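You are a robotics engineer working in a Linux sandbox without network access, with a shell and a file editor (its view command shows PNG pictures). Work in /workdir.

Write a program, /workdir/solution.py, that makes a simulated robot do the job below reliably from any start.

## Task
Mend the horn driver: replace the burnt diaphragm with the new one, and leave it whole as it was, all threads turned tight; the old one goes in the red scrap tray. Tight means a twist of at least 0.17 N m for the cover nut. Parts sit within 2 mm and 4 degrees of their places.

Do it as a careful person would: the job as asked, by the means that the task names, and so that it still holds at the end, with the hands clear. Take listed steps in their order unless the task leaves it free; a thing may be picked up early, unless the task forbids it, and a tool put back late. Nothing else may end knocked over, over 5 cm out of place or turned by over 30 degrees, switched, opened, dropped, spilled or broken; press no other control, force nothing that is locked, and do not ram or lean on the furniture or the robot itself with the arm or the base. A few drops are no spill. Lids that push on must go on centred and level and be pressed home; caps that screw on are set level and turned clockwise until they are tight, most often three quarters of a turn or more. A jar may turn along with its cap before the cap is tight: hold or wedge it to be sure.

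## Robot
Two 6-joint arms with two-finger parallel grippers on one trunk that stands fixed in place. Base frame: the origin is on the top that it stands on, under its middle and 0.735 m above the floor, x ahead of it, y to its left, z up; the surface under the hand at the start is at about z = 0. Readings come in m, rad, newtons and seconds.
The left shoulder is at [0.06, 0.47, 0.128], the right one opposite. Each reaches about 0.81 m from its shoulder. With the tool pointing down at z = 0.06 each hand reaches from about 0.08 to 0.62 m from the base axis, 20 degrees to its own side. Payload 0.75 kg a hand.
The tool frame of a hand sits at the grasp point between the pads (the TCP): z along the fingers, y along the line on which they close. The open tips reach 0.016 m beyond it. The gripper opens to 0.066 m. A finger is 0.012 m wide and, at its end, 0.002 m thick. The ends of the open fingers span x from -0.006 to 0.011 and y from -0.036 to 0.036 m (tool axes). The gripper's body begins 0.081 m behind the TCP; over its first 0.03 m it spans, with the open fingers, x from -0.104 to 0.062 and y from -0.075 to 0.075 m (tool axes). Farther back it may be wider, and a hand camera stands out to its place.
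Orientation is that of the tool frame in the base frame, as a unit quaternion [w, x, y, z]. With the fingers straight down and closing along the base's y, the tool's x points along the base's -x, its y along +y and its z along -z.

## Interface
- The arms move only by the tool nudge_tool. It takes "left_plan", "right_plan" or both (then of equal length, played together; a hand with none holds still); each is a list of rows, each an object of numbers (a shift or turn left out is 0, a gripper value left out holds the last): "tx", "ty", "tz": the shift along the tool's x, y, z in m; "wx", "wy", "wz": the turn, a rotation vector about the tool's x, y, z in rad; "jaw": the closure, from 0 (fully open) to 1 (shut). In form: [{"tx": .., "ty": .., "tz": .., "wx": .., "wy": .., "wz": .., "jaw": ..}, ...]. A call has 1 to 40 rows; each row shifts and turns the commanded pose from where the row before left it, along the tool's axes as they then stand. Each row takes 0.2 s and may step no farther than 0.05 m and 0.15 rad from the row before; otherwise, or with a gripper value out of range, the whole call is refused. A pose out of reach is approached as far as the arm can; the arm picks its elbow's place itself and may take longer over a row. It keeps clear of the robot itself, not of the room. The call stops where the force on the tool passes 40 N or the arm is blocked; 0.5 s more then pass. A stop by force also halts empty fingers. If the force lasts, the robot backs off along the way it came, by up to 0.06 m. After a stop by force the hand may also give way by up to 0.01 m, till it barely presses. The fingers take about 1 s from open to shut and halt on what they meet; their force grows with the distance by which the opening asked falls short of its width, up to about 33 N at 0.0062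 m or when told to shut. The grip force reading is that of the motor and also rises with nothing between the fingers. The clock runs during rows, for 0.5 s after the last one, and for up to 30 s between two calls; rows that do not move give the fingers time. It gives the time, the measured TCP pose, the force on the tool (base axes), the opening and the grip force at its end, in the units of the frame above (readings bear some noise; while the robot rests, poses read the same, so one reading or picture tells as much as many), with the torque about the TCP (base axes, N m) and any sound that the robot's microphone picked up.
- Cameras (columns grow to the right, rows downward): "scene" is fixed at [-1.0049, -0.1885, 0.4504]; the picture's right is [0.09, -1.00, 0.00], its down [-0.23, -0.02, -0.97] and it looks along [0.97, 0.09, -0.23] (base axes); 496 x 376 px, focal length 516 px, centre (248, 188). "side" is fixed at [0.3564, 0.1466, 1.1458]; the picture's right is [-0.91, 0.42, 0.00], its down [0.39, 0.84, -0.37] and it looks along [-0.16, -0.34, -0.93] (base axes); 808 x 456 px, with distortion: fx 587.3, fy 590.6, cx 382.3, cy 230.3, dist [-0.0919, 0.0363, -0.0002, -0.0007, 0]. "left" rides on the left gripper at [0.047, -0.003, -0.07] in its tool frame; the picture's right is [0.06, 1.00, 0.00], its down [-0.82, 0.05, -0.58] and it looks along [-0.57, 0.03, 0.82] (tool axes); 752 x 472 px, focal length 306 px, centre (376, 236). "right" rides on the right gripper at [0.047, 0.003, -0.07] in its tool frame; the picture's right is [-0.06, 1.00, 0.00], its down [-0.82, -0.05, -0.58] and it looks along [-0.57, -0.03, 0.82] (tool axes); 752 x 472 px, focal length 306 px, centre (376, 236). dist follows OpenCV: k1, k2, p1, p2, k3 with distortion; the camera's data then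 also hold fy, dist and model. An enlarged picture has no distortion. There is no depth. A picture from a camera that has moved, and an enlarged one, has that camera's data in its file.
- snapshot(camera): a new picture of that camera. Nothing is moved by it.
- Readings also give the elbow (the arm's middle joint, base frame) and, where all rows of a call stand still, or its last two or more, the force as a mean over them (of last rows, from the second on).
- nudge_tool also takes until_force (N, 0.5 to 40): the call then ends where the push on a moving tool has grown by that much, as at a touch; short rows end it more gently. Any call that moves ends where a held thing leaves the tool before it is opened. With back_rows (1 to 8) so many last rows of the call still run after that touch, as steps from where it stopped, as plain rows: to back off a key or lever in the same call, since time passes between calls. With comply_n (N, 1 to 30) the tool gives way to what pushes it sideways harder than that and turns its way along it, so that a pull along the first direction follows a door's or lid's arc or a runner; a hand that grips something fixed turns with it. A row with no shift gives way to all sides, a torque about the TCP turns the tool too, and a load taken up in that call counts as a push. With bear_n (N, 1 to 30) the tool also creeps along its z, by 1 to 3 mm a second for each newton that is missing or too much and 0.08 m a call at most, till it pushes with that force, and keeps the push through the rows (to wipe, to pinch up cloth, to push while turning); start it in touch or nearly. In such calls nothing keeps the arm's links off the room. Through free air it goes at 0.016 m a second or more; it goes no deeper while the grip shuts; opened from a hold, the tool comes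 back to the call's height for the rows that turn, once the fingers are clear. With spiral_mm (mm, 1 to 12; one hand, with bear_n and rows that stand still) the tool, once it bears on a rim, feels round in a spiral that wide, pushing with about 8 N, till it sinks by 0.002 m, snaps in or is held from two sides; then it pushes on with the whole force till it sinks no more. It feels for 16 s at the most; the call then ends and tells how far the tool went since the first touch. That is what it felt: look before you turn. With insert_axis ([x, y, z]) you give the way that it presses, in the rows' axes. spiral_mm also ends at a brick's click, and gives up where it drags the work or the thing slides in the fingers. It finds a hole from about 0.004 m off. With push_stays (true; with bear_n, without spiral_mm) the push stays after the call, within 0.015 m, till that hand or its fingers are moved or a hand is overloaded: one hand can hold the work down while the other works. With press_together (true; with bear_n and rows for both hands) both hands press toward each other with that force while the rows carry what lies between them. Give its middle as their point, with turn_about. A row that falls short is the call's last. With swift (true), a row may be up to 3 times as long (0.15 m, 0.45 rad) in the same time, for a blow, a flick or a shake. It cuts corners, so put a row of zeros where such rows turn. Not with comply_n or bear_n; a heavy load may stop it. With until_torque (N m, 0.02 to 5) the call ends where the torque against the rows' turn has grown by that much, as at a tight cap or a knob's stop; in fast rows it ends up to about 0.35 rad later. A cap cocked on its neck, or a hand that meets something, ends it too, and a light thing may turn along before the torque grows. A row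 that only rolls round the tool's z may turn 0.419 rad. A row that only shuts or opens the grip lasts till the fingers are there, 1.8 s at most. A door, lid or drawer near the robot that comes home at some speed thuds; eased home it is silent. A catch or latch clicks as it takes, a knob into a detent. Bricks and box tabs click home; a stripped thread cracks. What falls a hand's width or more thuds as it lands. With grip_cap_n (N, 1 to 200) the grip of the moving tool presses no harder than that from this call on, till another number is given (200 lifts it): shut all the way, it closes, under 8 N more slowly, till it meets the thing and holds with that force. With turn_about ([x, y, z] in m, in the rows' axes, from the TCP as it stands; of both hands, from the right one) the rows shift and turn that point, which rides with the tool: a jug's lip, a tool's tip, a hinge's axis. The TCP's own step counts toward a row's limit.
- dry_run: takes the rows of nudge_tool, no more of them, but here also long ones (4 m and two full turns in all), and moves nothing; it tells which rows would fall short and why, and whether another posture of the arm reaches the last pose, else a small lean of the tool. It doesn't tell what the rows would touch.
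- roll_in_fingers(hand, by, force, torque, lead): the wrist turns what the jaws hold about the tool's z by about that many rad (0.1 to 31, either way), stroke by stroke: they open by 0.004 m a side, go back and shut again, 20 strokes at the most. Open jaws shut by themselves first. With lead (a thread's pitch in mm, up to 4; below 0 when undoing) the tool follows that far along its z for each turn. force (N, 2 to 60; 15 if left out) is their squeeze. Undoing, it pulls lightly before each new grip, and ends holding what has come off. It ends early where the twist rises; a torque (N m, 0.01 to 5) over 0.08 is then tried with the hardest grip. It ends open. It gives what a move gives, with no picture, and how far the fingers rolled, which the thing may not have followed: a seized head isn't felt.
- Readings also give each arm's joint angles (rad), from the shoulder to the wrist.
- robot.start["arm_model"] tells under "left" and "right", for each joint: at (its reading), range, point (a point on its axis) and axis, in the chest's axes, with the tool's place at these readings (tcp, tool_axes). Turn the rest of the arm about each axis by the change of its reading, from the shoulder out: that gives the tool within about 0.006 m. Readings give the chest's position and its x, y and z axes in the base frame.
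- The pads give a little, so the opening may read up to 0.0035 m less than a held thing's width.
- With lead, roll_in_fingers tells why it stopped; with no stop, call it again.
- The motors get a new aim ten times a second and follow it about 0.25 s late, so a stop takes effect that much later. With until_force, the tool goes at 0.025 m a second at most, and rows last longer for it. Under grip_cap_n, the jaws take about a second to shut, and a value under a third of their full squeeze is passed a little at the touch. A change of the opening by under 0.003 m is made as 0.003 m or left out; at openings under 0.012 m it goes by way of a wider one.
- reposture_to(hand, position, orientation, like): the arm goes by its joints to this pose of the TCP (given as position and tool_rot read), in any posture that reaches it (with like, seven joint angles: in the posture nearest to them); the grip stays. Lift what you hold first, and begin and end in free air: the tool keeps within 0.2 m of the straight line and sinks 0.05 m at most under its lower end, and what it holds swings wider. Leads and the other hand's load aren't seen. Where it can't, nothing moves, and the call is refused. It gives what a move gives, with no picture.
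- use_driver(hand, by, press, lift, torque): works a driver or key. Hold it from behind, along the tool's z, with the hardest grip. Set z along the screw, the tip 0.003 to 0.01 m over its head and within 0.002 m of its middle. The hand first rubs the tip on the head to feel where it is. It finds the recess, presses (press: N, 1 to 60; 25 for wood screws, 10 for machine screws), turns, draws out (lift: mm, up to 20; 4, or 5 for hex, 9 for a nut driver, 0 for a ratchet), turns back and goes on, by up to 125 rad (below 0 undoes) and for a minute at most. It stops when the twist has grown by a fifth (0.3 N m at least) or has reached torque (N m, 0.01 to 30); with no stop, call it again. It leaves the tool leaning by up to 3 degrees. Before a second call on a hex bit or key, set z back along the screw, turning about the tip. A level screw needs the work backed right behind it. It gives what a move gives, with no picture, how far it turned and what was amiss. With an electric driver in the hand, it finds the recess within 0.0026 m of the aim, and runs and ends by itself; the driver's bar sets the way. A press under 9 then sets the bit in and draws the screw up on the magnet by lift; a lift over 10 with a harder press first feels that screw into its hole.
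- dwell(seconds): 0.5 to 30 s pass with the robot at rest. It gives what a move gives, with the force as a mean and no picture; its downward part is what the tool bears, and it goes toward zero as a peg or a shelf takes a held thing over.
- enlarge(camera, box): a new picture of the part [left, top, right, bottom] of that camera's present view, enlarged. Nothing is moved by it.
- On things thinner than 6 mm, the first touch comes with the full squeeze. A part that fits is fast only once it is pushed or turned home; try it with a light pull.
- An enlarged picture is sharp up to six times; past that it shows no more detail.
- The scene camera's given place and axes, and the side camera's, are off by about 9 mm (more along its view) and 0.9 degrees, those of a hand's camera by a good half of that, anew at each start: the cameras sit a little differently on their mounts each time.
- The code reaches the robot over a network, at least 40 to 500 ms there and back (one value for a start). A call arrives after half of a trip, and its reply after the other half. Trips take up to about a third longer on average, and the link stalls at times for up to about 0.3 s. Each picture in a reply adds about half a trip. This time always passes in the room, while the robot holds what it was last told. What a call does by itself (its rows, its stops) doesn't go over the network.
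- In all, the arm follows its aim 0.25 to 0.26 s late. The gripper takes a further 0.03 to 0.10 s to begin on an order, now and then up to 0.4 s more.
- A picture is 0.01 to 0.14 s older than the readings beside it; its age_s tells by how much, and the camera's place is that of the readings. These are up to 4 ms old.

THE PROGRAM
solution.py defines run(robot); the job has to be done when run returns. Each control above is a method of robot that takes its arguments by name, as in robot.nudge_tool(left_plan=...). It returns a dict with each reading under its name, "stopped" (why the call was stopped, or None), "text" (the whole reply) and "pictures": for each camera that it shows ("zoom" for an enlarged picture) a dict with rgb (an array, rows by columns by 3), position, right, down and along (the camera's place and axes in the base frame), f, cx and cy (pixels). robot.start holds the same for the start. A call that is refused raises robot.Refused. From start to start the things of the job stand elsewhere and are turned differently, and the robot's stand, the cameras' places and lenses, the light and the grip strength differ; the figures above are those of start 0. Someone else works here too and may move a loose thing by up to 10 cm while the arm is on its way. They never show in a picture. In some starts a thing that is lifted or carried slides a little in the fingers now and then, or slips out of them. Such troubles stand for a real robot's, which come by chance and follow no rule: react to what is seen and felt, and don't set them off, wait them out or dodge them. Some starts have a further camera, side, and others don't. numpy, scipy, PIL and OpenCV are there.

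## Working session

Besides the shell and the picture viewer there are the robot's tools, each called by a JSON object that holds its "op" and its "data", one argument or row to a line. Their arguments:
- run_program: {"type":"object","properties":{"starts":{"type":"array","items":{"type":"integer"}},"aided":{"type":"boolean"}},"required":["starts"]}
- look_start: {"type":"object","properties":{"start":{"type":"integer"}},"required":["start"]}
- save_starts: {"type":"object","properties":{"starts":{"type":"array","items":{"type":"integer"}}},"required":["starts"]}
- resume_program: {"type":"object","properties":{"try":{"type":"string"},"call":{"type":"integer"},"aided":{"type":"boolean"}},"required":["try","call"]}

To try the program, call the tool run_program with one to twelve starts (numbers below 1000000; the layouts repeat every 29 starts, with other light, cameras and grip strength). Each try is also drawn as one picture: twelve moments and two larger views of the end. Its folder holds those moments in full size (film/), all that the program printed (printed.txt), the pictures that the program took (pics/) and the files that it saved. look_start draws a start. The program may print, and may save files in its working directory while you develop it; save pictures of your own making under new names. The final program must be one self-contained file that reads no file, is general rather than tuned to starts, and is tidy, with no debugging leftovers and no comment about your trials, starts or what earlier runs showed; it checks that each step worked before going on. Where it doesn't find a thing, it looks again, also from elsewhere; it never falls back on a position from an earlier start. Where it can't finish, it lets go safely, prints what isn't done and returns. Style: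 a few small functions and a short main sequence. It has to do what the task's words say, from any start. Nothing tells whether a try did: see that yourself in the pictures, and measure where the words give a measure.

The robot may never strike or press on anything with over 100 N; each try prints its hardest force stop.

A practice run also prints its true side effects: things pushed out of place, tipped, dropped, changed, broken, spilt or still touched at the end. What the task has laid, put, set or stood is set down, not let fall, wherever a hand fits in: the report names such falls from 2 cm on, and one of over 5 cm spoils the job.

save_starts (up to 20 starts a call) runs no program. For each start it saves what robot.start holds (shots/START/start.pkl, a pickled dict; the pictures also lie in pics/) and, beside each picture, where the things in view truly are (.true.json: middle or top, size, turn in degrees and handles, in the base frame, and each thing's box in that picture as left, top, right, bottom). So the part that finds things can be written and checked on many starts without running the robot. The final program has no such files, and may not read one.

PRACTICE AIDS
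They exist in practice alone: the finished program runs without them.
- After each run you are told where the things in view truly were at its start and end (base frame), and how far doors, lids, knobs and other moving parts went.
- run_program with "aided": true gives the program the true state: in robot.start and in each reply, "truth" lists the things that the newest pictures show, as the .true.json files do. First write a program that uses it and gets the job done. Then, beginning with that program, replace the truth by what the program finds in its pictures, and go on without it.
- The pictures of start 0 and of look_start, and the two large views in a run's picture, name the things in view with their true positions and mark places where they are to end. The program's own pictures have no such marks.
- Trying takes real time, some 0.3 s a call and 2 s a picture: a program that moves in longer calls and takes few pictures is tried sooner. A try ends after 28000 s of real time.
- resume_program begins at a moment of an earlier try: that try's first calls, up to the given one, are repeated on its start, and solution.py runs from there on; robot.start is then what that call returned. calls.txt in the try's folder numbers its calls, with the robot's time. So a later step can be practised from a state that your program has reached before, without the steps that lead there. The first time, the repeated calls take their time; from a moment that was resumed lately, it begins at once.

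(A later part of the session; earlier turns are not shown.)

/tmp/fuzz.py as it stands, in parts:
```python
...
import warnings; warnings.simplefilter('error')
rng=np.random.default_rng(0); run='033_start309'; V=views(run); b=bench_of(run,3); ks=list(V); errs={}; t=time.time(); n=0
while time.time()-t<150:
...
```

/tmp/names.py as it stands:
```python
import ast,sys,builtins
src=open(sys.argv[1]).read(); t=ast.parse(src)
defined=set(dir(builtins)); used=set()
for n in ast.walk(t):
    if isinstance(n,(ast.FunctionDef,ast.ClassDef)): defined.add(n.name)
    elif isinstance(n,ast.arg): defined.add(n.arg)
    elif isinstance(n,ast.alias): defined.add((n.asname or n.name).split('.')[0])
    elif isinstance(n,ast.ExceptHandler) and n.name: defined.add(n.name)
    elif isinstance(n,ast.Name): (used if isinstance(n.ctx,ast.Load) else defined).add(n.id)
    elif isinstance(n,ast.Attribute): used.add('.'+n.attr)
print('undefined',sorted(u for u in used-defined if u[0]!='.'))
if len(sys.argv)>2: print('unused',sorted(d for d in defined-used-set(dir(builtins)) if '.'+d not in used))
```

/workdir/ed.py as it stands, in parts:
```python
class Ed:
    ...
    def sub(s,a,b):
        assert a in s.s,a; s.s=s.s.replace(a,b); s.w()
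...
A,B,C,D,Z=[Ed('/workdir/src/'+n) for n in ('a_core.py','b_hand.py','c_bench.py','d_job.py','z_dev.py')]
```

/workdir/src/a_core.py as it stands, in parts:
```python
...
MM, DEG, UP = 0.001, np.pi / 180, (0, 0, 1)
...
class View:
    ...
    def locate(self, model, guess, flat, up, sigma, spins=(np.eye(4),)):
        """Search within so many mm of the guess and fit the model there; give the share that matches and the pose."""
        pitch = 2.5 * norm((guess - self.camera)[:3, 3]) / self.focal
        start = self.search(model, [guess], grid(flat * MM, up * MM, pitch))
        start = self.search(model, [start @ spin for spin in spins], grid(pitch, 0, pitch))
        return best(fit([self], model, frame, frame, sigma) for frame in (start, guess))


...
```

```bash
cd /workdir && cat src/b_hand.py src/c_bench.py
```

```text
# ---------------------------------------------------------------- the arm

OPEN = 66 * MM
CARRY, HIGH = 125 * MM, 310 * MM                          # heights that clear the driver, and the leaflet too
TIP, PINCH = 16 * MM, 11 * MM                             # from the TCP to the fingers' ends, and to where they pinch
WRIST = (0, 0, -0.2)                                      # where the wrist's axes meet, in the tool frame
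AXES = ("tx", "ty", "tz", "wx", "wy", "wz")
JOINTS = [0, 1, 3, 4, 5, 6]
SLACK = np.array([1, 11, 6, 1, 2, 2]) * 0.001             # how far each joint trails its aim as a rule
FRICTION = np.array([3, 12, 10, 4, 5, 6]) * 0.001         # and how far at most
NIMBLE = [1, 3, 4, 5]                                     # of these joints, the shoulder and the wrist's three


def swung(grasp, angle):
    """The pose of a part in the tool frame after it has swung between the pads by this angle."""
    return pose((0, 0, PINCH), (0, angle, 0)) @ pose((0, 0, -PINCH)) @ grasp


def overhead(tool, height):
    """The way up from this pose to at least this height, where a leaning hand then swings to hang under its wrist."""
    above = raised(tool, max(height - tool[2, 3], 0))
    if tilt(tool) > 172 * DEG:
        return [plumb(above, above[2, 3])]
    return [above, plumb(above @ pose(WRIST), above[2, 3])]


def legs(stops):
    return [step_between(start, end) for start, end in zip(stops, stops[1:])]


class Hand:
    """The right arm and its camera. Poses are true ones, as far as the last sight of the driver tells."""

    def __init__(self, robot):
        self.robot, self.reply = robot, robot.start
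        self.error, self.lag, self.gains = np.zeros(6), np.zeros(6), np.ones(3)
        self.mount = inv(self.reading) @ View(robot.start["pictures"]["right"]).camera
        self.shoulder = np.array(robot.start["arm_model"]["right"]["point"][0][:2])

    @property
    def reading(self):
        w, x, y, z = self.reply["right_tool_rot"]
        return pose(self.reply["right_position"], Rotation.from_quat([x, y, z, w]).as_rotvec())

    @property
    def pose(self):
        return moved(self.reading, self.error)

    @property
    def gap(self):
        return self.reply["right_finger_gap"]

    @property
    def twist(self):
        """The torque that holds the hand back from turning clockwise."""
        return self.reply["right_ft_torque"][2]

    def wrist(self, tool):
        """The angle of the last joint with the tool pointing down at this pose."""
        return wrap(bearing(tool[:2, 3] - self.shoulder) - yaw_of(tool))

    def jacobian(self):
        model, links, axes, points = self.robot.start["arm_model"]["right"], np.eye(4), [], []
        for joint in JOINTS:
            axis, point = np.array(model["axis"][joint]), np.array(model["point"][joint])
            axes.append(links[:3, :3] @ axis)
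            points.append(carried(links, point))
            angle = self.reply["right_joint angles"][joint] - model["at"][joint]
            links = links @ pose(point, axis * angle) @ pose(-point)
        return np.c_[np.cross(axes, carried(links, model["tcp"]) - np.array(points)), axes].T

    def rows(self, steps):
        """Steps in the base's axes, as rows in the axes of the moving tool."""
        frame = self.reading
        for step in steps:
            yield dict(zip(AXES, np.r_[step[:3] @ frame[:3, :3], step[3:] @ frame[:3, :3]].tolist()))
            frame = moved(frame, step)

    def play(self, rows, touching=False, **options):
        """Play rows of the tool's steps and keep count of the joints' lag; give the reason of a stop."""
        aim, rows = self.reading, list(rows)
        for row in rows:
            step = [row.get(name, 0) for name in AXES]
            aim = aim @ pose(step[:3], step[3:])
        self.reply = self.robot.nudge_tool(right_plan=rows, **options)
        self.lag = self.lag + np.linalg.solve(self.jacobian(), step_between(self.reading, aim))
        if not touching:
            self.lag = self.lag.clip(-FRICTION, FRICTION)
        if self.reply["stopped"]:
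            self.lag = np.zeros(6)
        return self.reply["stopped"]

    def shift(self, step, pace=25 * MM, **options):
        """Take up the joints' slack, then shift and turn the aim by this step in the base's axes."""
        if norm(step[3:]) > 5:                            # too far for the rows of one call
            return self.shift(step / 2, pace, **options) or self.shift(step / 2, pace, **options)
        jacobian = self.jacobian()
        slack = jacobian @ (SLACK * np.tanh(np.linalg.solve(jacobian, step) / 0.0015) - self.lag)
        count = int(np.clip(np.ceil(max(norm(step[:3]) / pace, norm(step[3:]) / 0.14)), 1, 39))
        slack /= max(1, norm(slack[:3]) / 0.04, norm(slack[3:]) / 0.1)
        return self.play(self.rows([slack] + [step / count] * count), **options)

    def press(self, force, drag):
        """Sink until the load bears on something with this force, and keep it so while dragging it this way."""
        still, count = [np.zeros(6)] * 7, min(int(norm(drag) / (2 * MM)) + 1, 26)
        steps = still + [np.r_[drag, 0, 0, 0] / count] * count + still
        self.play(self.rows(steps), bear_n=force, insert_axis=(-self.reading[2, :3]).tolist())

    def toward(self, goal, **options):
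        return self.shift(step_between(self.pose, goal), **options)

    def eased(self, goal, frame=None):
        """The step that brings the tool, or a frame riding on it, to a goal close by, letting it lean a little.

        Base and elbow stick and slip by millimetres, so only the shoulder and the wrist take part.
        """
        jacobian, frame = self.jacobian()[:, NIMBLE], self.pose if frame is None else frame
        effect = np.r_[jacobian[:3] + np.cross(jacobian[3:].T, (frame - self.pose)[:3, 3]).T, jacobian[5:]]
        return jacobian @ np.linalg.solve(effect, step_between(frame, goal)[[0, 1, 2, 5]])

    def near(self, goal, distance, turn=1.5 * DEG):
        miss = step_between(self.pose, goal)
        return norm(miss[:3] * (1, 1, 0.7)) < distance and norm(miss[3:5]) < 2.5 * DEG and abs(miss[5]) < turn

    def go(self, goal, within=3 * MM, **options):
        """Move through free air until the hand is this near to the goal, or as near as a few tries bring it."""
        for _ in range(4):
            if self.near(goal, within):
                return
            step = self.eased(goal) if self.near(goal, 5 * MM, np.pi) else step_between(self.pose, goal)
            self.check(self.shift(step, **options))
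        if norm((goal - self.pose)[:3, 3]) > 15 * MM:
            raise Mishap("the hand does not get where it should")

    def check(self, stopped):
        if stopped:
            raise Mishap("the part slipped out" if "left the tool" in stopped else "the hand met something")

    def rise(self, height, **options):
        self.check(self.toward(raised(self.pose, height), **options))

    def back_off(self, distance):
        self.check(self.toward(self.pose @ pose((0, 0, -distance)), pace=8 * MM))

    def lift(self, height):
        for stop in overhead(self.pose, height):
            if not self.near(stop, 5 * MM):
                self.check(self.toward(stop))

    def crossing(self, start, end):
        """The step from the start's place and yaw to the end's, turning the way that the wrist allows."""
        swing = wrap(bearing(end[:2, 3] - self.shoulder) - bearing(start[:2, 3] - self.shoulder))
        turn = swing + self.reply["right_joint angles"][6] - self.wrist(end)
        return np.r_[(end - start)[:3, 3], 0, 0, turn + wrap(yaw_of(end) - yaw_of(start) - turn)]

    def route(self, goal, height):
        """The stops on the way up from here and on the way down to the goal, for a crossing at this height."""
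        return overhead(self.pose, max(height, goal[2, 3])), overhead(goal, height)[::-1]

    def reaches(self, goal, heights=(CARRY, HIGH)):
        """Whether the arm can travel to the goal at one of these heights."""
        for height in heights:
            up, down = self.route(goal, height)
            steps = [*legs([self.pose, *up]), self.crossing(up[-1], down[0]), *legs([*down, goal])]
            if "every row is in reach" in self.robot.dry_run(right_plan=list(self.rows(steps)))["text"]:
                return True
        return False

    def travel(self, goal, height):
        """Rise to this height, cross with the hand plumb to above the goal and sink to it."""
        if offset(self.pose, goal)[0] > 20 * MM or abs(self.crossing(self.pose, goal)[5]) > 20 * DEG:
            down = self.route(goal, height)[1]
            self.lift(down[0][2, 3])
            self.check(self.shift(self.crossing(self.pose, down[0])))
            for stop in down:
                self.go(stop, 8 * MM)
        self.go(goal, pace=15 * MM)

    def jaws(self, gap):
        self.play([{"jaw": 1 - min(gap / OPEN, 1)}], touching=True)

    def look(self, box=None):
        """A picture from the hand, or an enlarged part of it."""
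        if box:
            view = View(self.robot.enlarge(camera="right", box=box)["pictures"]["zoom"])
        else:
            view = View(self.robot.snapshot(camera="right")["pictures"]["right"])
        view.camera, view.gains = self.pose @ self.mount, self.gains
        for side in (1, -1):
            view.mask(carried(self.pose, finger_hull(self.gap, side)))
        return view

    def close_up(self, view, point):
        """An enlarged picture around this point, if that is far off and the hand still where it took the view."""
        size, zoom = np.array(view.masked.shape[::-1]), min(3 / MM / view.scale(point), 6)
        if zoom < 1.2 or not np.allclose(view.camera, self.pose @ self.mount):
            return view
        corner = (view.pixels(point) - size / zoom / 2).clip(0, size - size / zoom)
        return self.look([int(side) for side in (*corner, *corner + size / zoom)])

    def calibrate(self):
        """Find the camera's colour cast, and from the open fingers in its pictures how it truly sits on the hand."""
        fingers, given, whole = finger_shape(OPEN), inv(self.mount), self.look()
        self.gains = whole.balance()
        corners = whole.pixels(carried(self.pose, [(15 * MM, -50 * MM, TIP), (-20 * MM, 50 * MM, 0)]))
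        views = [whole, self.look([int(side) for side in corners.ravel()])]
        for view in views:
            view.camera, view.masked[:] = np.eye(4), 0
        sigma = spread(4, 8, 0.7, 0.7)
        _, tool = fit([whole], fingers, whole.search(fingers, [given], grid(10 * MM, 18 * MM, 0.6 * MM)), given, sigma)
        match, tool = fit(views, fingers, tool, given, sigma, (3, 2, 1.5, 1))
        if match > 0.7:
            self.mount = inv(tool)
        return match > 0.7

    def correct(self, view, seen, true):
        """A fixed thing was just seen at one pose and is known to be at another: mend the hand's pose by it."""
        self.error = step_between(self.reading, true @ inv(seen) @ self.pose)
        view.camera = self.pose @ self.mount


# ---------------------------------------------------------------- what is where

LOOKOUTS = [(0.13, -0.2), (0.15, -0.36), (0.28, -0.2), (0.3, -0.4), (0.22, -0.02), (0, -0.25)]
CELL = 5 * MM
CELLS = grid(0.6, 0, CELL).reshape(-1, round(len(grid(0.6, 0, CELL)) ** 0.5), 3)


def cells_of(points):
    columns, rows = np.moveaxis(((points - CELLS[0, 0]) / CELL).round().astype(int)[..., :2], -1, 0)
    return rows.clip(0, len(CELLS) - 1), columns.clip(0, len(CELLS) - 1)


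def relief(solids):
    """The height of these solids over each cell of the table."""
    heights = np.zeros(CELLS.shape[:2])
    for x, y, radius, _, top in solids:
        heights = np.maximum(heights, top * (norm(CELLS[..., :2] - (x, y), axis=2) < radius))
    return heights


def distinct(scored, differ):
    """The poses in the order of their scores, without those that are like a better one."""
    frames = [frame for _, frame in sorted(scored, key=itemgetter(0), reverse=True)]
    while frames:
        yield frames[0]
        frames = [frame for frame in frames[1:] if differ(frames[0], frame)]


def trials(part, view, spots, pitch):
    """Score and pose of the part on the best of these spots, for attitudes so many degrees apart."""
    middle = spots.mean(0)
    small = view.shrunk(min(20 * (45 / pitch) ** 0.5 / (part.width or part.radius) / view.scale(middle), 1))
    return [small.best_shift(part.core, part.lying(attitude, middle), spots - middle)
            for attitude in (tumbles(pitch) if part.width else turns(UP, 90, pitch / 3))]


def examine(part, view, spot, depth):
    """Merit and pose of the best fit of the part at about this spot, in any attitude."""
    size, sigma = part.width or part.radius, spread(20, depth, 8 if part.width else 4, 4)
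    found, fits = trials(part, view, spot + grid(size / 2, 0, size / 20), 15), []
    small = view.shrunk(min(35 / size / view.scale(spot), 1))
    for guess in islice(distinct(found, lambda one, other: one[:3, 2] @ other[:3, 2] < 0.85), 6):
        _, seen = small.locate(part.model, guess, 3, depth, sigma, part.spins)
        _, seen = view.locate(part.model, seen, 2, 0, sigma, part.spins)
        likely = abs(offset(seen, guess)[1]) < (depth + 12) * MM and part.shows_colour(view, seen)
        fits.append((view.merit(part.model, seen) * likely, seen))
    return max(fits, key=lambda fit: fit[0] - 0.05 * fit[1][2, 2])      # upside down, parts show fainter edges


class Bench:
    """The driver, its parts and the room around them, as the hand's camera has seen them."""

    def __init__(self, hand):
        self.hand, self.held, self.grasp, self.askew = hand, None, None, False
        self.driver = Part("driver", DRIVER, is_red, (10, 86), 180)
        self.tray = Part("scrap tray", TRAY, is_red, (51, 28), 180)
        self.cover = Part("cover", COVER, is_metal, (20, 13), 180, 58, 15)
        self.old = Part("burnt diaphragm", DIAPHRAGM, is_burnt, (22.5, 12), 0, 50, 15.5)
        self.new = Part("new diaphragm", DIAPHRAGM, is_blue, (22.5, 12), 0, 50, 15.5)
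        self.nuts = [Part(f"{which} nut", NUT, is_metal, (8, 9), 30, 24.2, 9) for which in ("first", "second")]
        self.parts = [self.tray, self.cover, self.old, self.new, *self.nuts]
        self.clutter = np.zeros(CELLS.shape[:2])

    @property
    def load(self):
        """The pose of the held part."""
        return self.hand.pose @ self.grasp

    def over_driver(self, frame):
        return offset(frame, self.driver.place)[0] < 60 * MM

    def solids(self, without=()):
        """The solids of the driver's body and of the parts that lie about."""
        things = [(part.model, part.place) for part in self.parts if part not in (*without, self.held)]
        things = [placed(*thing) for thing in [(BODY, self.driver.place), *things] if thing[1] is not None]
        return np.vstack([STAND.solids[:0]] + [thing.solids for thing in things])

    def look(self):
        """A picture, by which the grasp on a held part and, over the driver, the hand's pose are mended."""
        view = self.hand.look()
        if self.held:
            self.check_grasp(view)
        if self.over_driver(self.hand.pose) and not self.sight_driver(view) and tilt(self.hand.pose) > 171 * DEG:
            raise Mishap("the driver is not to be seen under the hand")
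        return view

    def check_grasp(self, view):
        part, guess = self.held, self.load
        if self.hand.gap < 3 * MM:
            raise Mishap(f"the {part.name} slipped out")
        spins = turns(UP, min(part.period // 2, 15), 3)
        match, seen = view.locate(part.model, guess, 4, 4, spread(5, 5, 3, 2), spins)
        for angle in sorted(range(-100, 101, 10), key=abs):
            if match < 0.65:
                guess = self.hand.pose @ swung(self.grasp, angle * DEG)
                trial = view.locate(part.model, guess, 10, 10, spread(10, 10, 6, 2), spins)
                centred = abs(carried(inv(self.hand.pose), part.middle(trial[1]))[1]) < 4 * MM
                if centred and view.merit(part.model, trial[1]) > view.merit(part.model, seen):
                    match, seen = trial
        if match > 0.45:
            self.grasp = inv(self.hand.pose) @ seen
        self.askew = match <= 0.45 or tilt(hand_down((0, 0, 0), 0) @ self.grasp) > 12 * DEG
        for x, _, radius, foot, top in part.model.solids:
            view.mask(carried(seen, np.vstack([rim(radius, z, x, 16)[:, :3] for z in (foot, top)])), 7)

    def sight_driver(self, view):
        """Mend the hand's pose by the driver's body, which is bolted down; tell whether it was seen."""
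        place = self.driver.place
        body = Shape(BODY.edges, placed(Shape(BODY.edges, self.solids()), inv(place)).solids)
        match, seen = view.locate(body, place, 4, 2, spread(3, 3, 0.7, 0.7))
        if match < 0.85:
            wide = view.locate(body, place, 24, 10, spread(15, 10, 3, 3), turns(UP, 6, 2))
            match, seen = wide if wide[0] > match + 0.05 else (match, seen)
        if match > 0.55:
            self.hand.correct(view, seen, place)
        return match > 0.55

    def sees(self, part, view, reach):
        """Tell whether the part is within so many mm of its place, and note where it is."""
        match, seen = view.locate(part.model, part.place, reach, min(reach, 6), spread(reach, 5, 2, 2), part.spins)
        faint = part is self.cover or tilt(seen) > 45 * DEG
        found = match > (0.5 if faint else 0.6) and part.shows_colour(view, seen)
        if found:
            part.place = seen
        return found

    def footing(self, part, places):
        """How high the part would stand at these places."""
        return relief(self.solids([part, *[other for other in self.parts if not other.sits]]))[cells_of(places)]

    def candidates(self, part, view):
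        """Places on the table or the driver that show the part's colour amid bare table or known things."""
        places = grid(0.4, 0, max(part.width / 12, 2 * MM) if part.width else 2.5 * MM) + (*view.camera[:2, 3], 0)
        places[:, 2] = self.footing(part, places)
        places = places[view.coloured(is_metal, places + part.paint.mean(0))[1]]
        places = places[view.coloured(part.colour, places[:, None] + part.paint)[1].mean(1) > part.coat - 0.05]
        sighted = Shape(np.c_[places + part.paint.mean(0), places], self.solids([part]))
        places = view.unhidden(sighted, np.eye(4))[:, 3:]
        around = places[:, None] + rim(part.radius + 12 * MM, 0, count=12)[:, :3]
        shown, bare = view.coloured(is_table, around)
        known = shown & (relief(self.solids([part]))[cells_of(around)] > 0)
        return places[(bare | known).sum(1) > 0.4 * shown.sum(1)]

    def hunches(self, part, view):
        """Rough poses of the part in the picture, the likeliest first."""
        places = self.candidates(part, view)
        keys = places[:, :2] // (30 * MM) @ (1000, 1)
        found = [best(trials(part, view, places[keys == key], 45)) for key in np.unique(keys)]
        return distinct(found, lambda one, other: norm(part.middle(one) - part.middle(other)) > part.radius)

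    def sightings(self, part, view, depth):
        """Merit and pose of the best few fits of the part anywhere in the picture, its height known to so many mm."""
        others = [other.middle(other.place) for other in self.parts
                  if other is not part and other.place is not None and other.width >= part.width > 0]
        for hunch in islice(self.hunches(part, view), 8 if part.width else 3):
            middle = part.middle(hunch)
            close = self.hand.close_up(view, middle) if part.width else view
            merit, seen = examine(part, close, (*middle[:2], self.footing(part, middle)), depth)
            if all(norm((part.middle(seen) - other) * (1, 1, 1.8)) > 22 * MM for other in others):
                yield merit, seen

    def spot(self, part, views, depth=6):
        """The part's likeliest pose in these pictures, or None; the better it shows, the fewer of them are used."""
        merit, seen = 0.5, None
        for count, view in enumerate(views):
            for sighting in self.sightings(part, view, depth):
                merit, seen = best([(merit, seen), sighting])
                if seen is not None and merit > 0.75 - 0.02 * count:
                    return seen
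        return seen

    def viewpoints(self, middle, height, back):
        """Pictures of the bench around this pose, looking each way from so far back."""
        for yaw in yaw_of(self.hand.pose) + np.arange(6) * 60 * DEG:
            goal = hand_down(carried(yawed((*middle[:2, 3], height), yaw), (-back, 0, 0)), yaw)
            if self.handy(goal) and self.crowding(self.ground(), goal, OPEN) == 0 and self.hand.reaches(goal):
                self.travel(goal)
                yield self.overlook()

    def overlook(self):
        view = self.hand.look()
        self.sight_driver(view)
        return view

    def find(self, part, views):
        """Look for a part in these pictures and then from elsewhere, and note where it is."""
        rings = [(self.hand.pose, 0.18, 0.07), (self.hand.pose, HIGH, 0.07), (self.driver.place, HIGH, -0.08)]
        seen = self.spot(part, chain(views, *[self.viewpoints(*ring) for ring in rings]))
        if seen is None:
            raise Trouble(f"the {part.name} is not to be found")
        part.note(levelled(seen) if abs(seen[2, 2]) > 0.94 else seen)     # from afar, a slight tilt does not show truly

    def inspect(self, part):
        """See from close by how a part lies that was found from afar."""
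        view = self.look()
        self.sees(part, view, 20)
        middle = part.middle(part.place)
        merit, seen = examine(part, view, (*middle[:2], self.footing(part, middle)), 6)
        if merit > max(view.merit(part.model, part.place) + 0.15, 0.5):
            part.note(seen)
        part.stray = False

    def find_driver(self):
        calibrated = False
        self.hand.jaws(OPEN)
        for lookout in LOOKOUTS:
            self.hand.travel(hand_down((*lookout, HIGH), 0), HIGH)
            calibrated = calibrated or self.hand.calibrate()
            view = self.hand.look()
            seen = self.spot(self.driver, [view], 20) if calibrated else None
            if seen is not None:
                self.driver.place = yawed((*seen[:2, 3], 0), yaw_of(seen))
                return self.hand.correct(view, seen, self.driver.place)
        raise Trouble("the driver is not to be found")

    def square_up(self):
        """Place the driver by two sights of it from apart, since positions read truer than angles."""
        place, read, local = self.driver.place, [], []
        yaw = bearing(place[:2, 3] - self.hand.shoulder)
        for back in (180 * MM, 30 * MM):
            self.hand.travel(hand_down(carried(yawed((*place[:2, 3], HIGH), yaw), (-back, 0, 0)), yaw), HIGH)
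            view = self.hand.look()
            if not self.sight_driver(view):
                raise Trouble("the driver is not to be seen again")
            read.append(self.hand.reading[:3, 3])
            local.append(carried(inv(place), self.hand.pose[:3, 3]))
        yaw = bearing(read[1] - read[0]) - bearing(local[1] - local[0])
        self.driver.place = yawed((*carried(yawed(read[1], yaw), -local[1])[:2], 0), yaw)
        self.hand.correct(view, place, self.driver.place)

    def survey(self):
        """Find the driver, the new diaphragm and the tray, and map whatever else stands on the table."""
        self.find_driver()
        self.square_up()
        for part, seat in zip((self.old, self.cover, *self.nuts), (DIAPHRAGM_SEAT, COVER_SEAT, *NUT_SEATS)):
            part.place, part.seat = self.driver.place @ seat, self.driver.place @ seat
        self.new.seat = self.old.seat
        views = list(self.viewpoints(self.driver.place, HIGH, 70 * MM))
        self.map_clutter(views)
        for part in (self.new, self.tray):
            self.find(part, views)
            part.place = yawed((*part.middle(part.place)[:2], 0), yaw_of(part.place))
        self.map_clutter(views)

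    def map_clutter(self, views):
        """Take what is neither bare table nor a known thing for something tall with steep sides."""
        shown, bare = np.any([view.coloured(is_table, CELLS) for view in views], 0)
        known = relief(np.vstack([self.solids(), STAND.solids])) > 0
        free = bare | (distance_transform_edt(~known) * CELL < 20 * MM)
        taken = cv2.morphologyEx((shown & ~free).astype(np.uint8), cv2.MORPH_OPEN, np.ones((3, 3))) > 0
        taken = distance_transform_edt(~taken) < distance_transform_edt(~free)
        self.clutter = np.minimum(distance_transform_edt(taken) * CELL * 3, HIGH - 40 * MM)

    def ground(self, without=()):
        return np.maximum(self.clutter, relief(np.vstack([self.solids(without), STAND.solids])))

    def crowding(self, ground, tool, gap):
        """How deep the hand at this pose would dip into things, the more so the nearer to them it is."""
        hull = hand_hull(gap)
        points = carried(tool, hull) - np.outer(hull[:, 2] < -50 * MM, (0, 0, 10 * MM))
        if self.held:
            points = np.r_[points, self.held.corners(tool @ self.grasp)]
        ring = rim(1, 0, count=8)[:, :3]
        return sum(weight * (ground[cells_of(points[:, None] + margin * ring)] - points[:, 2:]).clip(0).sum() / 800
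                   for margin, weight in ((3 * MM, 30), (10 * MM, 5), (20 * MM, 1)))

    def travel(self, goal):
        """Go to the goal by the lowest way that has room."""
        ground = self.ground()

        def cost(height):
            up, down = self.hand.route(goal, height)
            step = self.hand.crossing(up[-1], down[0])
            way = [*up[:-1], *[moved(up[-1], share * step) for share in np.linspace(0, 1, 12)], *down[1:]]
            return sum(self.crowding(ground, tool, self.hand.gap) for tool in way) + 0.01 * height
        heights = sorted(np.linspace(CARRY, HIGH, 6), key=cost)
        self.hand.travel(goal, next((height for height in heights if self.hand.reaches(goal, [height])), heights[0]))

    def handy(self, tool):
        """Whether the arm would be neither stretched nor cramped at this pose."""
        wrist = carried(tool, WRIST)[:2]
        stretch = norm(wrist - self.hand.shoulder)
        return 0.17 < stretch < 0.52 and norm(wrist) > 60 * MM and abs(self.hand.wrist(tool)) < 2.8

    def roomiest(self, options, tools_of, gap, without=None, toll=lambda option: 0):
        """The option whose poses of the hand are in reach, with the most room and the least turning and toll."""
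        ground = self.ground([without])

        def cost(option):
            tools = tools_of(option)
            return sum(self.crowding(ground, tool, gap) + 0.002 * (not self.handy(tool)) for tool in tools) \
                + 1e-5 * abs(wrap(yaw_of(tools[0]) - yaw_of(self.hand.pose))) + toll(option)
        for option in sorted(options, key=cost):
            if all(self.hand.reaches(tool) for tool in tools_of(option)):
                return option
        raise Trouble("the hand does not reach there")

    def free_spots(self, part):
        """Places on the table near the hand, each with a toll for its distance and for want of room for the part."""
        stretch = norm(CELLS[..., :2] - self.hand.shoulder, axis=2)
        room = np.min([distance_transform_edt(self.ground() == 0) * CELL, norm(CELLS, axis=2) - 0.1,
                       stretch - 0.19, 0.56 - stretch], 0) - part.radius
        tolls = (norm(CELLS[..., :2] - self.hand.pose[:2, 3], axis=2) + 6 * (35 * MM - room).clip(0)).ravel() / 100
        return [(CELLS.reshape(-1, 3)[cell], tolls[cell]) for cell in tolls.argsort()[:600:5]]
```

```bash
cd /workdir && cat src/d_job.py; cat final.sh; cat ed.py; cat off.py
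```

```text
# ---------------------------------------------------------------- taking and setting down

LEANS = np.array([-46, -25, -12, 0, 12, 25, 37]) * DEG     # about the fingers' closing line, as far as the table allows


def opening(part):
    return min(part.width + 12 * MM, OPEN)


def grip_pose(part, yaw, back=0, lean=0):
    """The fingers at the part's waist, their ends clear of what it lies on; or so far back from there."""
    waist = carried(part.place, (0, 0, part.waist * (1 + min(part.place[2, 2], 0) / 2)))
    tool = hand_down(waist, yaw) @ pose(turn=(0, lean, 0)) @ pose((0, 0, -PINCH))
    room = carried(tool, hand_hull(0)[:4])[:, 2].min() - part.corners(part.place)[:, 2].min()
    return raised(tool, max(2.5 * MM - room, 0)) @ pose((0, 0, -back))


def grip_way(bench, part):
    """Yaw and lean of a hand that closes across the part's axis; it leans for room, or if the part is upside down."""
    axis = part.place[:3, 2]
    if abs(axis[2]) < 0.85:
        yaws = bearing(axis) + np.array([0, np.pi])
    else:
        yaws = yaw_of(part.place) + np.arange(0, 360, 180 if part.sits else part.period or 15) * DEG

    def tools_of(way):
        return [grip_pose(part, way[0], back, way[1]) for back in (0, 40 * MM)]

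    def toll(way):
        tool = tools_of(way)[0]
        failures = sum(norm(step_between(tool, other) / spread(20, 20, 10, 20)) < 1 for other in part.tried)
        return 0.04 * max(tool[:3, 2] @ axis - 0.8, 0) + 0.004 * abs(way[1]) + 0.003 * failures
    return bench.roomiest(product(yaws, [0] if part.sits else LEANS), tools_of, opening(part), part, toll)


def search(bench, part):
    bench.hand.lift(0.15)
    bench.hand.jaws(OPEN)
    bench.find(part, [bench.overlook()])
    part.stray = True


def reach_for(bench, part):
    """Put the open fingers around the part, sighting it on the way down and finding it anew if it has gone."""
    hand = bench.hand
    for _ in range(8):
        hand.jaws(opening(part))
        yaw, lean = grip_way(bench, part)
        bench.travel(grip_pose(part, yaw, 40 * MM, lean))
        if part.stray:
            bench.inspect(part)
            continue
        part.tried.append(grip_pose(part, yaw, 0, lean))
        for back, reach in ((18 * MM, 20), (0, 5), (0, 4)):
            if not bench.sees(part, bench.look(), reach):
                break
            hand.go(grip_pose(part, yaw, back, lean), 3 * MM if back else 0.8 * MM, pace=6 * MM)
        else:
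            return
        search(bench, part)
    raise Trouble(f"the {part.name} cannot be reached")


def grip(bench, part):
    hand = bench.hand
    hand.jaws(0)
    cant = abs(hand.pose[:3, 1] @ part.place[:3, 2])
    if not -4 * MM < hand.gap - part.width < (0.3 + 15 * cant) * MM:
        raise Mishap(f"the {part.name} is not between the fingers")
    bench.held, bench.grasp, part.tried = part, inv(hand.pose) @ part.place, []


def note_seat(part):
    """Keep where a seated part is seen, so that the camera's bias cancels when it is put back."""
    if part.sits:
        part.seat[:3, 3] += (part.place - part.seat)[:3, 3].clip(-0.8 * MM, 0.8 * MM)


def take(bench, part):
    reach_for(bench, part)
    note_seat(part)
    grip(bench, part)
    bench.hand.rise(20 * MM, pace=4 * MM)
    sight_load(bench)


def holding(bench, place, height=0):
    """The hand's pose that holds its part so high over this place."""
    return raised(place, height) @ inv(bench.grasp)


def facing(bench, spot, yaw):
    """The held part standing level on this spot, turned as it is when the hand has this yaw."""
    return yawed(spot, yaw - yaw_of(inv(bench.grasp)))


def release(bench, gap):
    bench.held.place, bench.held = bench.load, None
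    bench.hand.jaws(gap)


def settled(grasp):
    """The grasp once the part has swung between the pads so far that the hand can lean enough to stand it level."""
    skew = np.arctan2(grasp[0, 2], -grasp[2, 2])
    return swung(grasp, skew - skew.clip(LEANS[0], LEANS[-1]))


def landing(bench, spot, yaw):
    """The hand's poses where its part touches down, and where that has rolled over its edge to stand on the spot."""
    part, upright = bench.held, inv(settled(bench.grasp))
    end = yawed(spot, yaw - yaw_of(upright)) @ upright
    load = end @ bench.grasp
    way = (part.radius * np.tan(tilt(load) / 2) + part.waist) * load[:2, 2]
    return pose((*way, spot[2] - part.corners(load)[:, 2].min())) @ end, end


def set_down(bench, spot, yaw):
    """Stand the held part on this spot, and see that it stays."""
    hand, part = bench.hand, bench.held
    bench.travel(raised(landing(bench, spot, yaw)[0], 30 * MM))
    bench.look()
    start, end = landing(bench, spot, yaw)
    hand.go(raised(start, 8 * MM), pace=8 * MM)
    hand.press(12 if bench.askew else 4, (end - start)[:3, 3] * (1, 1, 0))
    if bench.askew:
        bench.grasp = settled(bench.grasp)
        bench.look()
    release(bench, opening(part))
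    hand.back_off(40 * MM)
    if not (bench.sees(part, bench.look(), 10) and tilt(part.place) < 12 * DEG):
        raise Mishap(f"the {part.name} did not stay as it was put")


def park(bench):
    """Stand the held part nearby, where a plumb hand has room to take it again."""
    part, yaws = bench.held, yaw_of(bench.hand.pose) + np.arange(8 if bench.askew else 1) * 45 * DEG

    def tools_of(option):
        spot, yaw, _ = option
        return [*landing(bench, spot, yaw), hand_down(spot + (0, 0, part.waist + PINCH), yaw)]
    options = [(spot, yaw, toll) for spot, toll in bench.free_spots(part) for yaw in yaws]
    set_down(bench, *bench.roomiest(options, tools_of, opening(part), toll=itemgetter(2))[:2])


def scrap(bench):
    tray = bench.tray
    for _ in range(4):
        yaw = bench.roomiest(yaw_of(tray.place) + np.array([0.5, -0.5]) * np.pi,
                             lambda yaw: landing(bench, tray.place[:3, 3] + (0, 0, 4 * MM), yaw), OPEN)
        bench.travel(raised(landing(bench, tray.place[:3, 3], yaw)[1], 70 * MM))
        view = bench.look()
        if bench.sees(tray, view, 15):
            return set_down(bench, tray.place[:3, 3] + (0, 0, 4 * MM), yaw)
        bench.find(tray, [view])
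    raise Trouble("the scrap tray cannot be reached")


def sight_load(bench):
    bench.look()
    if bench.askew:
        raise Mishap(f"the {bench.held.name} sits askew in the fingers")


def sink(bench, place, lead_in):
    """Lower the held part in short steps, centring it by sight before each; tell whether it got down."""
    hand, heights = bench.hand, [np.inf, np.inf]
    for _ in range(24):
        sight_load(bench)
        beside, above = offset(bench.load, place)
        if above < 0.8 * MM:
            return beside < 1.5 * MM
        if beside < 0.7 * MM or not lead_in < above < lead_in + 6 * MM:
            if heights[-2] - above < 1 * MM:
                break
            heights.append(above)
            above = max(above - 4 * MM, -1 * MM)
        hand.check(hand.shift(hand.eased(raised(place, above), bench.load), pace=2 * MM))
    return False


def lower_onto(bench, place, lead_in):
    """Bring the held part down onto its place on the driver; lift it again if it lands beside."""
    hand = bench.hand
    for _ in range(4):
        bench.travel(holding(bench, place, lead_in + 16 * MM))
        sight_load(bench)
        way_up = hand.eased(raised(hand.pose, lead_in + 7 * MM))
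        hand.go(moved(holding(bench, place), way_up), pace=3 * MM)
        if sink(bench, place, lead_in):
            return
    raise Mishap(f"the {bench.held.name} does not go onto its seat")


def install(bench, lead_in):
    """Seat the held part on the driver, let go and see that it sits."""
    part, spot = bench.held, bench.held.seat[:3, 3]
    yaws = yaw_of(holding(bench, part.seat) if part.period else part.seat) + np.array([0, np.pi])
    yaw = bench.roomiest(yaws, lambda yaw: landing(bench, spot, yaw)[1:], bench.hand.gap,
                         toll=lambda yaw: 1e-4 * (yaw - yaws[0]))
    lower_onto(bench, facing(bench, spot, yaw), lead_in)
    release(bench, opening(part))
    bench.hand.rise(25 * MM, pace=6 * MM)
    if not (bench.sees(part, bench.look(), 6) and part.sits):
        raise Mishap(f"the {part.name} does not sit on its seat")


# ---------------------------------------------------------------- the nuts

PITCH, THREAD = 1 * MM, 6 * MM                            # a nut rises so far in a turn, and until it is free
SWING, NUT_GAP = 30 * DEG, 33 * MM                        # the fingers' room beside the cover
TWIST = 0.26                                              # N m beyond the wrist's friction, well over the 0.17 asked


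def stroke(way):
    """Rows that turn a nut by a sixth of a turn, clockwise for way 1, and bring the open fingers back."""
    turn = [{"wz": way * SWING / 1.5, "tz": way * PITCH / 18}] * 3
    return [{"jaw": 1}, *turn, {}, {"jaw": 1 - NUT_GAP / OPEN}] + [{"wz": -way * SWING / 1.5}] * 3


def nut_yaw(bench, nut):
    """The middle of the hand's swing at this nut: camera outward, unless the wrist would run out."""
    yaws = yaw_of(nut.seat) + np.array([0, np.pi])
    return min(yaws, key=lambda yaw: max(abs(bench.hand.wrist(hand_down(nut.seat[:3, 3], yaw))) + SWING, 2.8))


def gauge(bench, nut):
    """How high the nut stands over its seat."""
    for reach in (4, 8):
        if bench.sees(nut, bench.look(), reach) and offset(nut.place, nut.seat)[0] < 3 * MM:
            return offset(nut.place, nut.seat)[1]
    raise Mishap(f"the {nut.name} is not on its stud")


def straddle(bench, nut, swing):
    goal = grip_pose(nut, nut_yaw(bench, nut) + swing)
    if not bench.hand.near(goal, 1.5 * MM, 3 * DEG):
        bench.hand.go(goal, 0.8 * MM, pace=6 * MM)


def spin(bench, nut, way, count):
    """Turn the nut by so many strokes, and give its height then."""
    straddle(bench, nut, way * SWING)
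    bench.hand.check(bench.hand.play(stroke(way) * count))
    return gauge(bench, nut)


def unscrew(bench, nut):
    """Undo the nut by a good turn more than it takes to rise off its thread, and lift it from the stud."""
    hand, yaw = bench.hand, nut_yaw(bench, nut) + SWING
    hand.jaws(NUT_GAP)
    bench.travel(grip_pose(nut, yaw, 50 * MM))
    for height in (16 * MM, 0):
        bench.look()
        hand.go(grip_pose(nut, yaw, height), 3 * MM if height else 1.5 * MM, pace=6 * MM)
    gauge(bench, nut)
    note_seat(nut)
    if not any(spin(bench, nut, -1, 4) > THREAD - 0.6 * PITCH for _ in range(14)):
        raise Trouble(f"the {nut.name} does not come undone")
    for _ in range(2):
        spin(bench, nut, -1, 4)
    straddle(bench, nut, -SWING)
    grip(bench, nut)
    hand.play([{"wz": -SWING / 1.5}] * 3, touching=True)
    hand.check(hand.shift(hand.eased(raised(hand.pose, 8 * MM)), pace=2 * MM))
    hand.rise(12 * MM, pace=4 * MM)
    bench.look()


def screw_on(bench):
    """Set the held nut on its stud, run it nearly down and tighten it."""
    hand, nut = bench.hand, bench.held
    lower_onto(bench, facing(bench, nut.seat[:3, 3] + (0, 0, THREAD), nut_yaw(bench, nut) + SWING), 2 * MM)
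    hand.play([{"wz": SWING / 1.5}] * 3, touching=True)
    release(bench, NUT_GAP)
    height = gauge(bench, nut)
    for _ in range(14):
        count = min(4, int(6 * (height / PITCH - 0.5)))
        if count < 1:
            return tighten(bench, nut)
        height = spin(bench, nut, 1, count)
    raise Trouble(f"the {nut.name} does not run down")


def twist_after(hand, turn):
    hand.play([{"wz": turn}], touching=True)
    return hand.twist


def tighten(bench, nut):
    """Turn on by feel, in smaller steps once the nut bites, until it holds against the full twist."""
    hand, end = bench.hand, nut_yaw(bench, nut) - SWING
    for _ in range(12):
        straddle(bench, nut, SWING + 4 * DEG)
        friction = np.mean([twist_after(hand, 1.5 * DEG) for _ in range(5)][1:])
        hand.jaws(0)
        felt = [0, 0]
        while np.mean(felt[-2:]) < TWIST and wrap(yaw_of(hand.pose) - end) > 4 * DEG and len(felt) < 40:
            felt.append(twist_after(hand, (2 if felt[-1] > 0.07 else 7) * DEG) - friction)
        hand.jaws(NUT_GAP)
        if abs(gauge(bench, nut)) < 0.7 * MM and np.mean(felt[-2:]) >= TWIST:
            return hand.rise(40 * MM, pace=8 * MM)
    raise Trouble(f"the {nut.name} does not get tight")


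# ---------------------------------------------------------------- the job

def fetch(bench, part):
    on_stud = part in bench.nuts and offset(part.place, part.seat)[0] < 3 * MM
    (unscrew if on_stud else take)(bench, part)


def recover(bench, part):
    """Set down a part that sits badly in the fingers, or find one that has left them."""
    if bench.held:
        bench.hand.jaws(0)
        if bench.hand.gap > 3 * MM:
            return park(bench)
    bench.held = None
    bench.hand.jaws(opening(part))
    if not bench.sees(part, bench.overlook(), 15):
        search(bench, part)


def move(bench, part, deliver):
    """Fetch a part and deliver it; if it slips on the way, take it up again."""
    for attempt in range(12):
        try:
            if attempt:
                recover(bench, part)
            fetch(bench, part)
            return deliver(bench)
        except Mishap as mishap:
            print(mishap)
    raise Trouble(f"every try with the {part.name} went wrong")


def withdraw(bench):
    """Set down what is still held and take the hand clear."""
    hand = bench.hand
    with suppress(Trouble):
        if bench.held:
            park(bench)
    if bench.held:
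        hand.toward(raised(hand.pose, -hand.pose[2, 3]), pace=10 * MM, until_force=10)
        release(bench, opening(bench.held))
    with suppress(Trouble):
        hand.lift(0.22)


def steps(bench):
    moves = [(f"take off the {nut.name}", nut, park) for nut in bench.nuts]
    moves += [("take off the cover", bench.cover, park),
              ("scrap the burnt diaphragm", bench.old, scrap),
              ("fit the new diaphragm", bench.new, partial(install, lead_in=7 * MM)),
              ("put the cover on", bench.cover, partial(install, lead_in=14 * MM))]
    moves += [(f"tighten the {nut.name}", nut, screw_on) for nut in bench.nuts]
    return [("find the parts", bench.survey), *[(name, partial(move, bench, *how)) for name, *how in moves]]


def run(robot):
    bench = Bench(Hand(robot))
    todo = steps(bench)
    try:
        while todo:
            todo[0][1]()
            todo.pop(0)
        print("The driver is mended.")
    except (Trouble, robot.Refused) as trouble:
        print(f"Gave up, because {trouble}. Not done: {', '.join(name for name, _ in todo)}.")
    withdraw(bench)
#!/bin/bash
cd /workdir/src; cat a_core.py b_hand.py c_bench.py d_job.py > ../solution.py; python3 /tmp/names.py ../solution.py x; awk 'length>120{print FNR": "length}' ../solution.py; wc -l ../solution.py
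class Ed:
    def __init__(s,f): s.f=f; s.s=open(f).read()
    def sub(s,a,b):
        assert a in s.s,a; s.s=s.s.replace(a,b); s.w()
    def between(s,a,b,new):
        i=s.s.index(a); j=s.s.index(b,i) if b else len(s.s); s.s=s.s[:i]+new+s.s[j:]; s.w()
    def w(s): open(s.f,'w').write(s.s)
A,B,C,D,Z=[Ed('/workdir/src/'+n) for n in ('a_core.py','b_hand.py','c_bench.py','d_job.py','z_dev.py')]
import sys,pickle,glob
src=''.join(open(f).read() for f in ['src/a_core.py','src/b_hand.py']+sorted(glob.glob('src/[c-s]_*.py'))+['src/z_dev.py'])
exec(src)
def views(run):
    out={}
    for d in pickle.load(open(f'runs/{run}/views.pkl','rb')):
        v=View.__new__(View); v.__dict__.update(d); v.rgb=cv2.imdecode(d['png'],1); v.masked=cv2.imdecode(d['mask'],0); out[v.k]=v
    g=out[min(out)].balance()
    for v in out.values(): v.gains=g
    return out
def log(run): return pickle.load(open(f'runs/{run}/log.pkl','rb'))
class Fake: pass
def bench_of(run,tag): return restore(Fake(),run,tag)
def draw(v,items=None,gamma=1,scale=1):
    im=(255*(v.rgb[...,::-1]/255.)**gamma).astype(np.uint8)
    if scale!=1: im=cv2.resize(im,None,fx=scale,fy=scale,interpolation=cv2.INTER_CUBIC)
    txt=''
    if items is None:
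        items=[(globals()[n],v.camera@f) for n,f,m,w in v.fits if n!='other']; txt=' '.join(f'{n[:3]}{m:.2f}' for n,f,m,w in v.fits)
    for k,it in enumerate(items):
        u=v.outline(*it)[1] if isinstance(it,tuple) else v.pixels(it)
        for a in np.round((u+.5)*scale-.5).astype(int): cv2.circle(im,tuple(map(int,a)),1,[(0,255,0),(0,0,255),(255,255,0),(255,0,255),(0,255,255)][k%5],-1)
    cv2.putText(im,f'{v.k} {txt}',(5,20),0,.7,(0,255,255),2)
    return im
def sheet(ims,cols=2,scale=1,name='v/a.png'):
    ims=[cv2.resize(i,None,fx=scale,fy=scale,interpolation=cv2.INTER_AREA) for i in ims]
    h=max(i.shape[0] for i in ims); w=max(i.shape[1] for i in ims); o=np.zeros((h*-(-len(ims)//cols),w*cols,3),np.uint8)
    for k,i in enumerate(ims): o[k//cols*h:k//cols*h+i.shape[0],k%cols*w:k%cols*w+i.shape[1]]=i
    cv2.imwrite(name,o)
def ground_pic(b,scale=3):
    g=b.ground(); im=cv2.applyColorMap((np.sqrt(g/0.4).clip(0,1)*255).astype(np.uint8),cv2.COLORMAP_JET)
    im=im[10:170,90:239]
    return cv2.resize(np.ascontiguousarray(im[::-1]),None,fx=scale,fy=scale,interpolation=cv2.INTER_NEAREST)
Hand.close_up=lambda s,v,p: v
```

```bash
cd /workdir && export OMP_NUM_THREADS=1 && PYTHONPATH=. python3 - <<'E'
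from ed import *
A.sub("pitch = 2.5 * norm((guess - self.camera)[:3, 3]) / self.focal","pitch = 2.5 * max(norm((guess - self.camera)[:3, 3]), 60 * MM) / self.focal")
E
free -m; ls -la runs/033_start309/views.pkl
sed -i "s/V=views(run); b=bench_of(run,3)/V=views(run); V={k:V[k] for k in list(V)[::12]}; b=bench_of(run,3)/" /tmp/fuzz.py
( ulimit -v 6000000; timeout 400 python3 /tmp/fuzz.py 2>&1 | tail -8 )
```

```text
               total        used        free      shared  buff/cache   available
Mem:            3987         245        3843          13          44        3742
Swap:              0           0           0
-rw-r--r-- 1 agent agent 96577299 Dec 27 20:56 runs/033_start309/views.pkl
Traceback (most recent call last):
  File "<string>", line 6, in views
ResourceWarning: unclosed file <_io.BufferedReader name='runs/033_start309/views.pkl'>
Exception ignored in: <_io.FileIO name='/workdir/runs/033_start309/ck_3.pkl' mode='rb' closefd=True>
Traceback (most recent call last):
  File "<string>", line 1457, in restore
ResourceWarning: unclosed file <_io.BufferedReader name='/workdir/runs/033_start309/ck_3.pkl'>
159 {}
```

```bash
cd /workdir && ./final.sh && cp solution.py old/final_v2.py
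```

```text
undefined []
unused ['_', '__init__', 'run']
1381 ../solution.py
```

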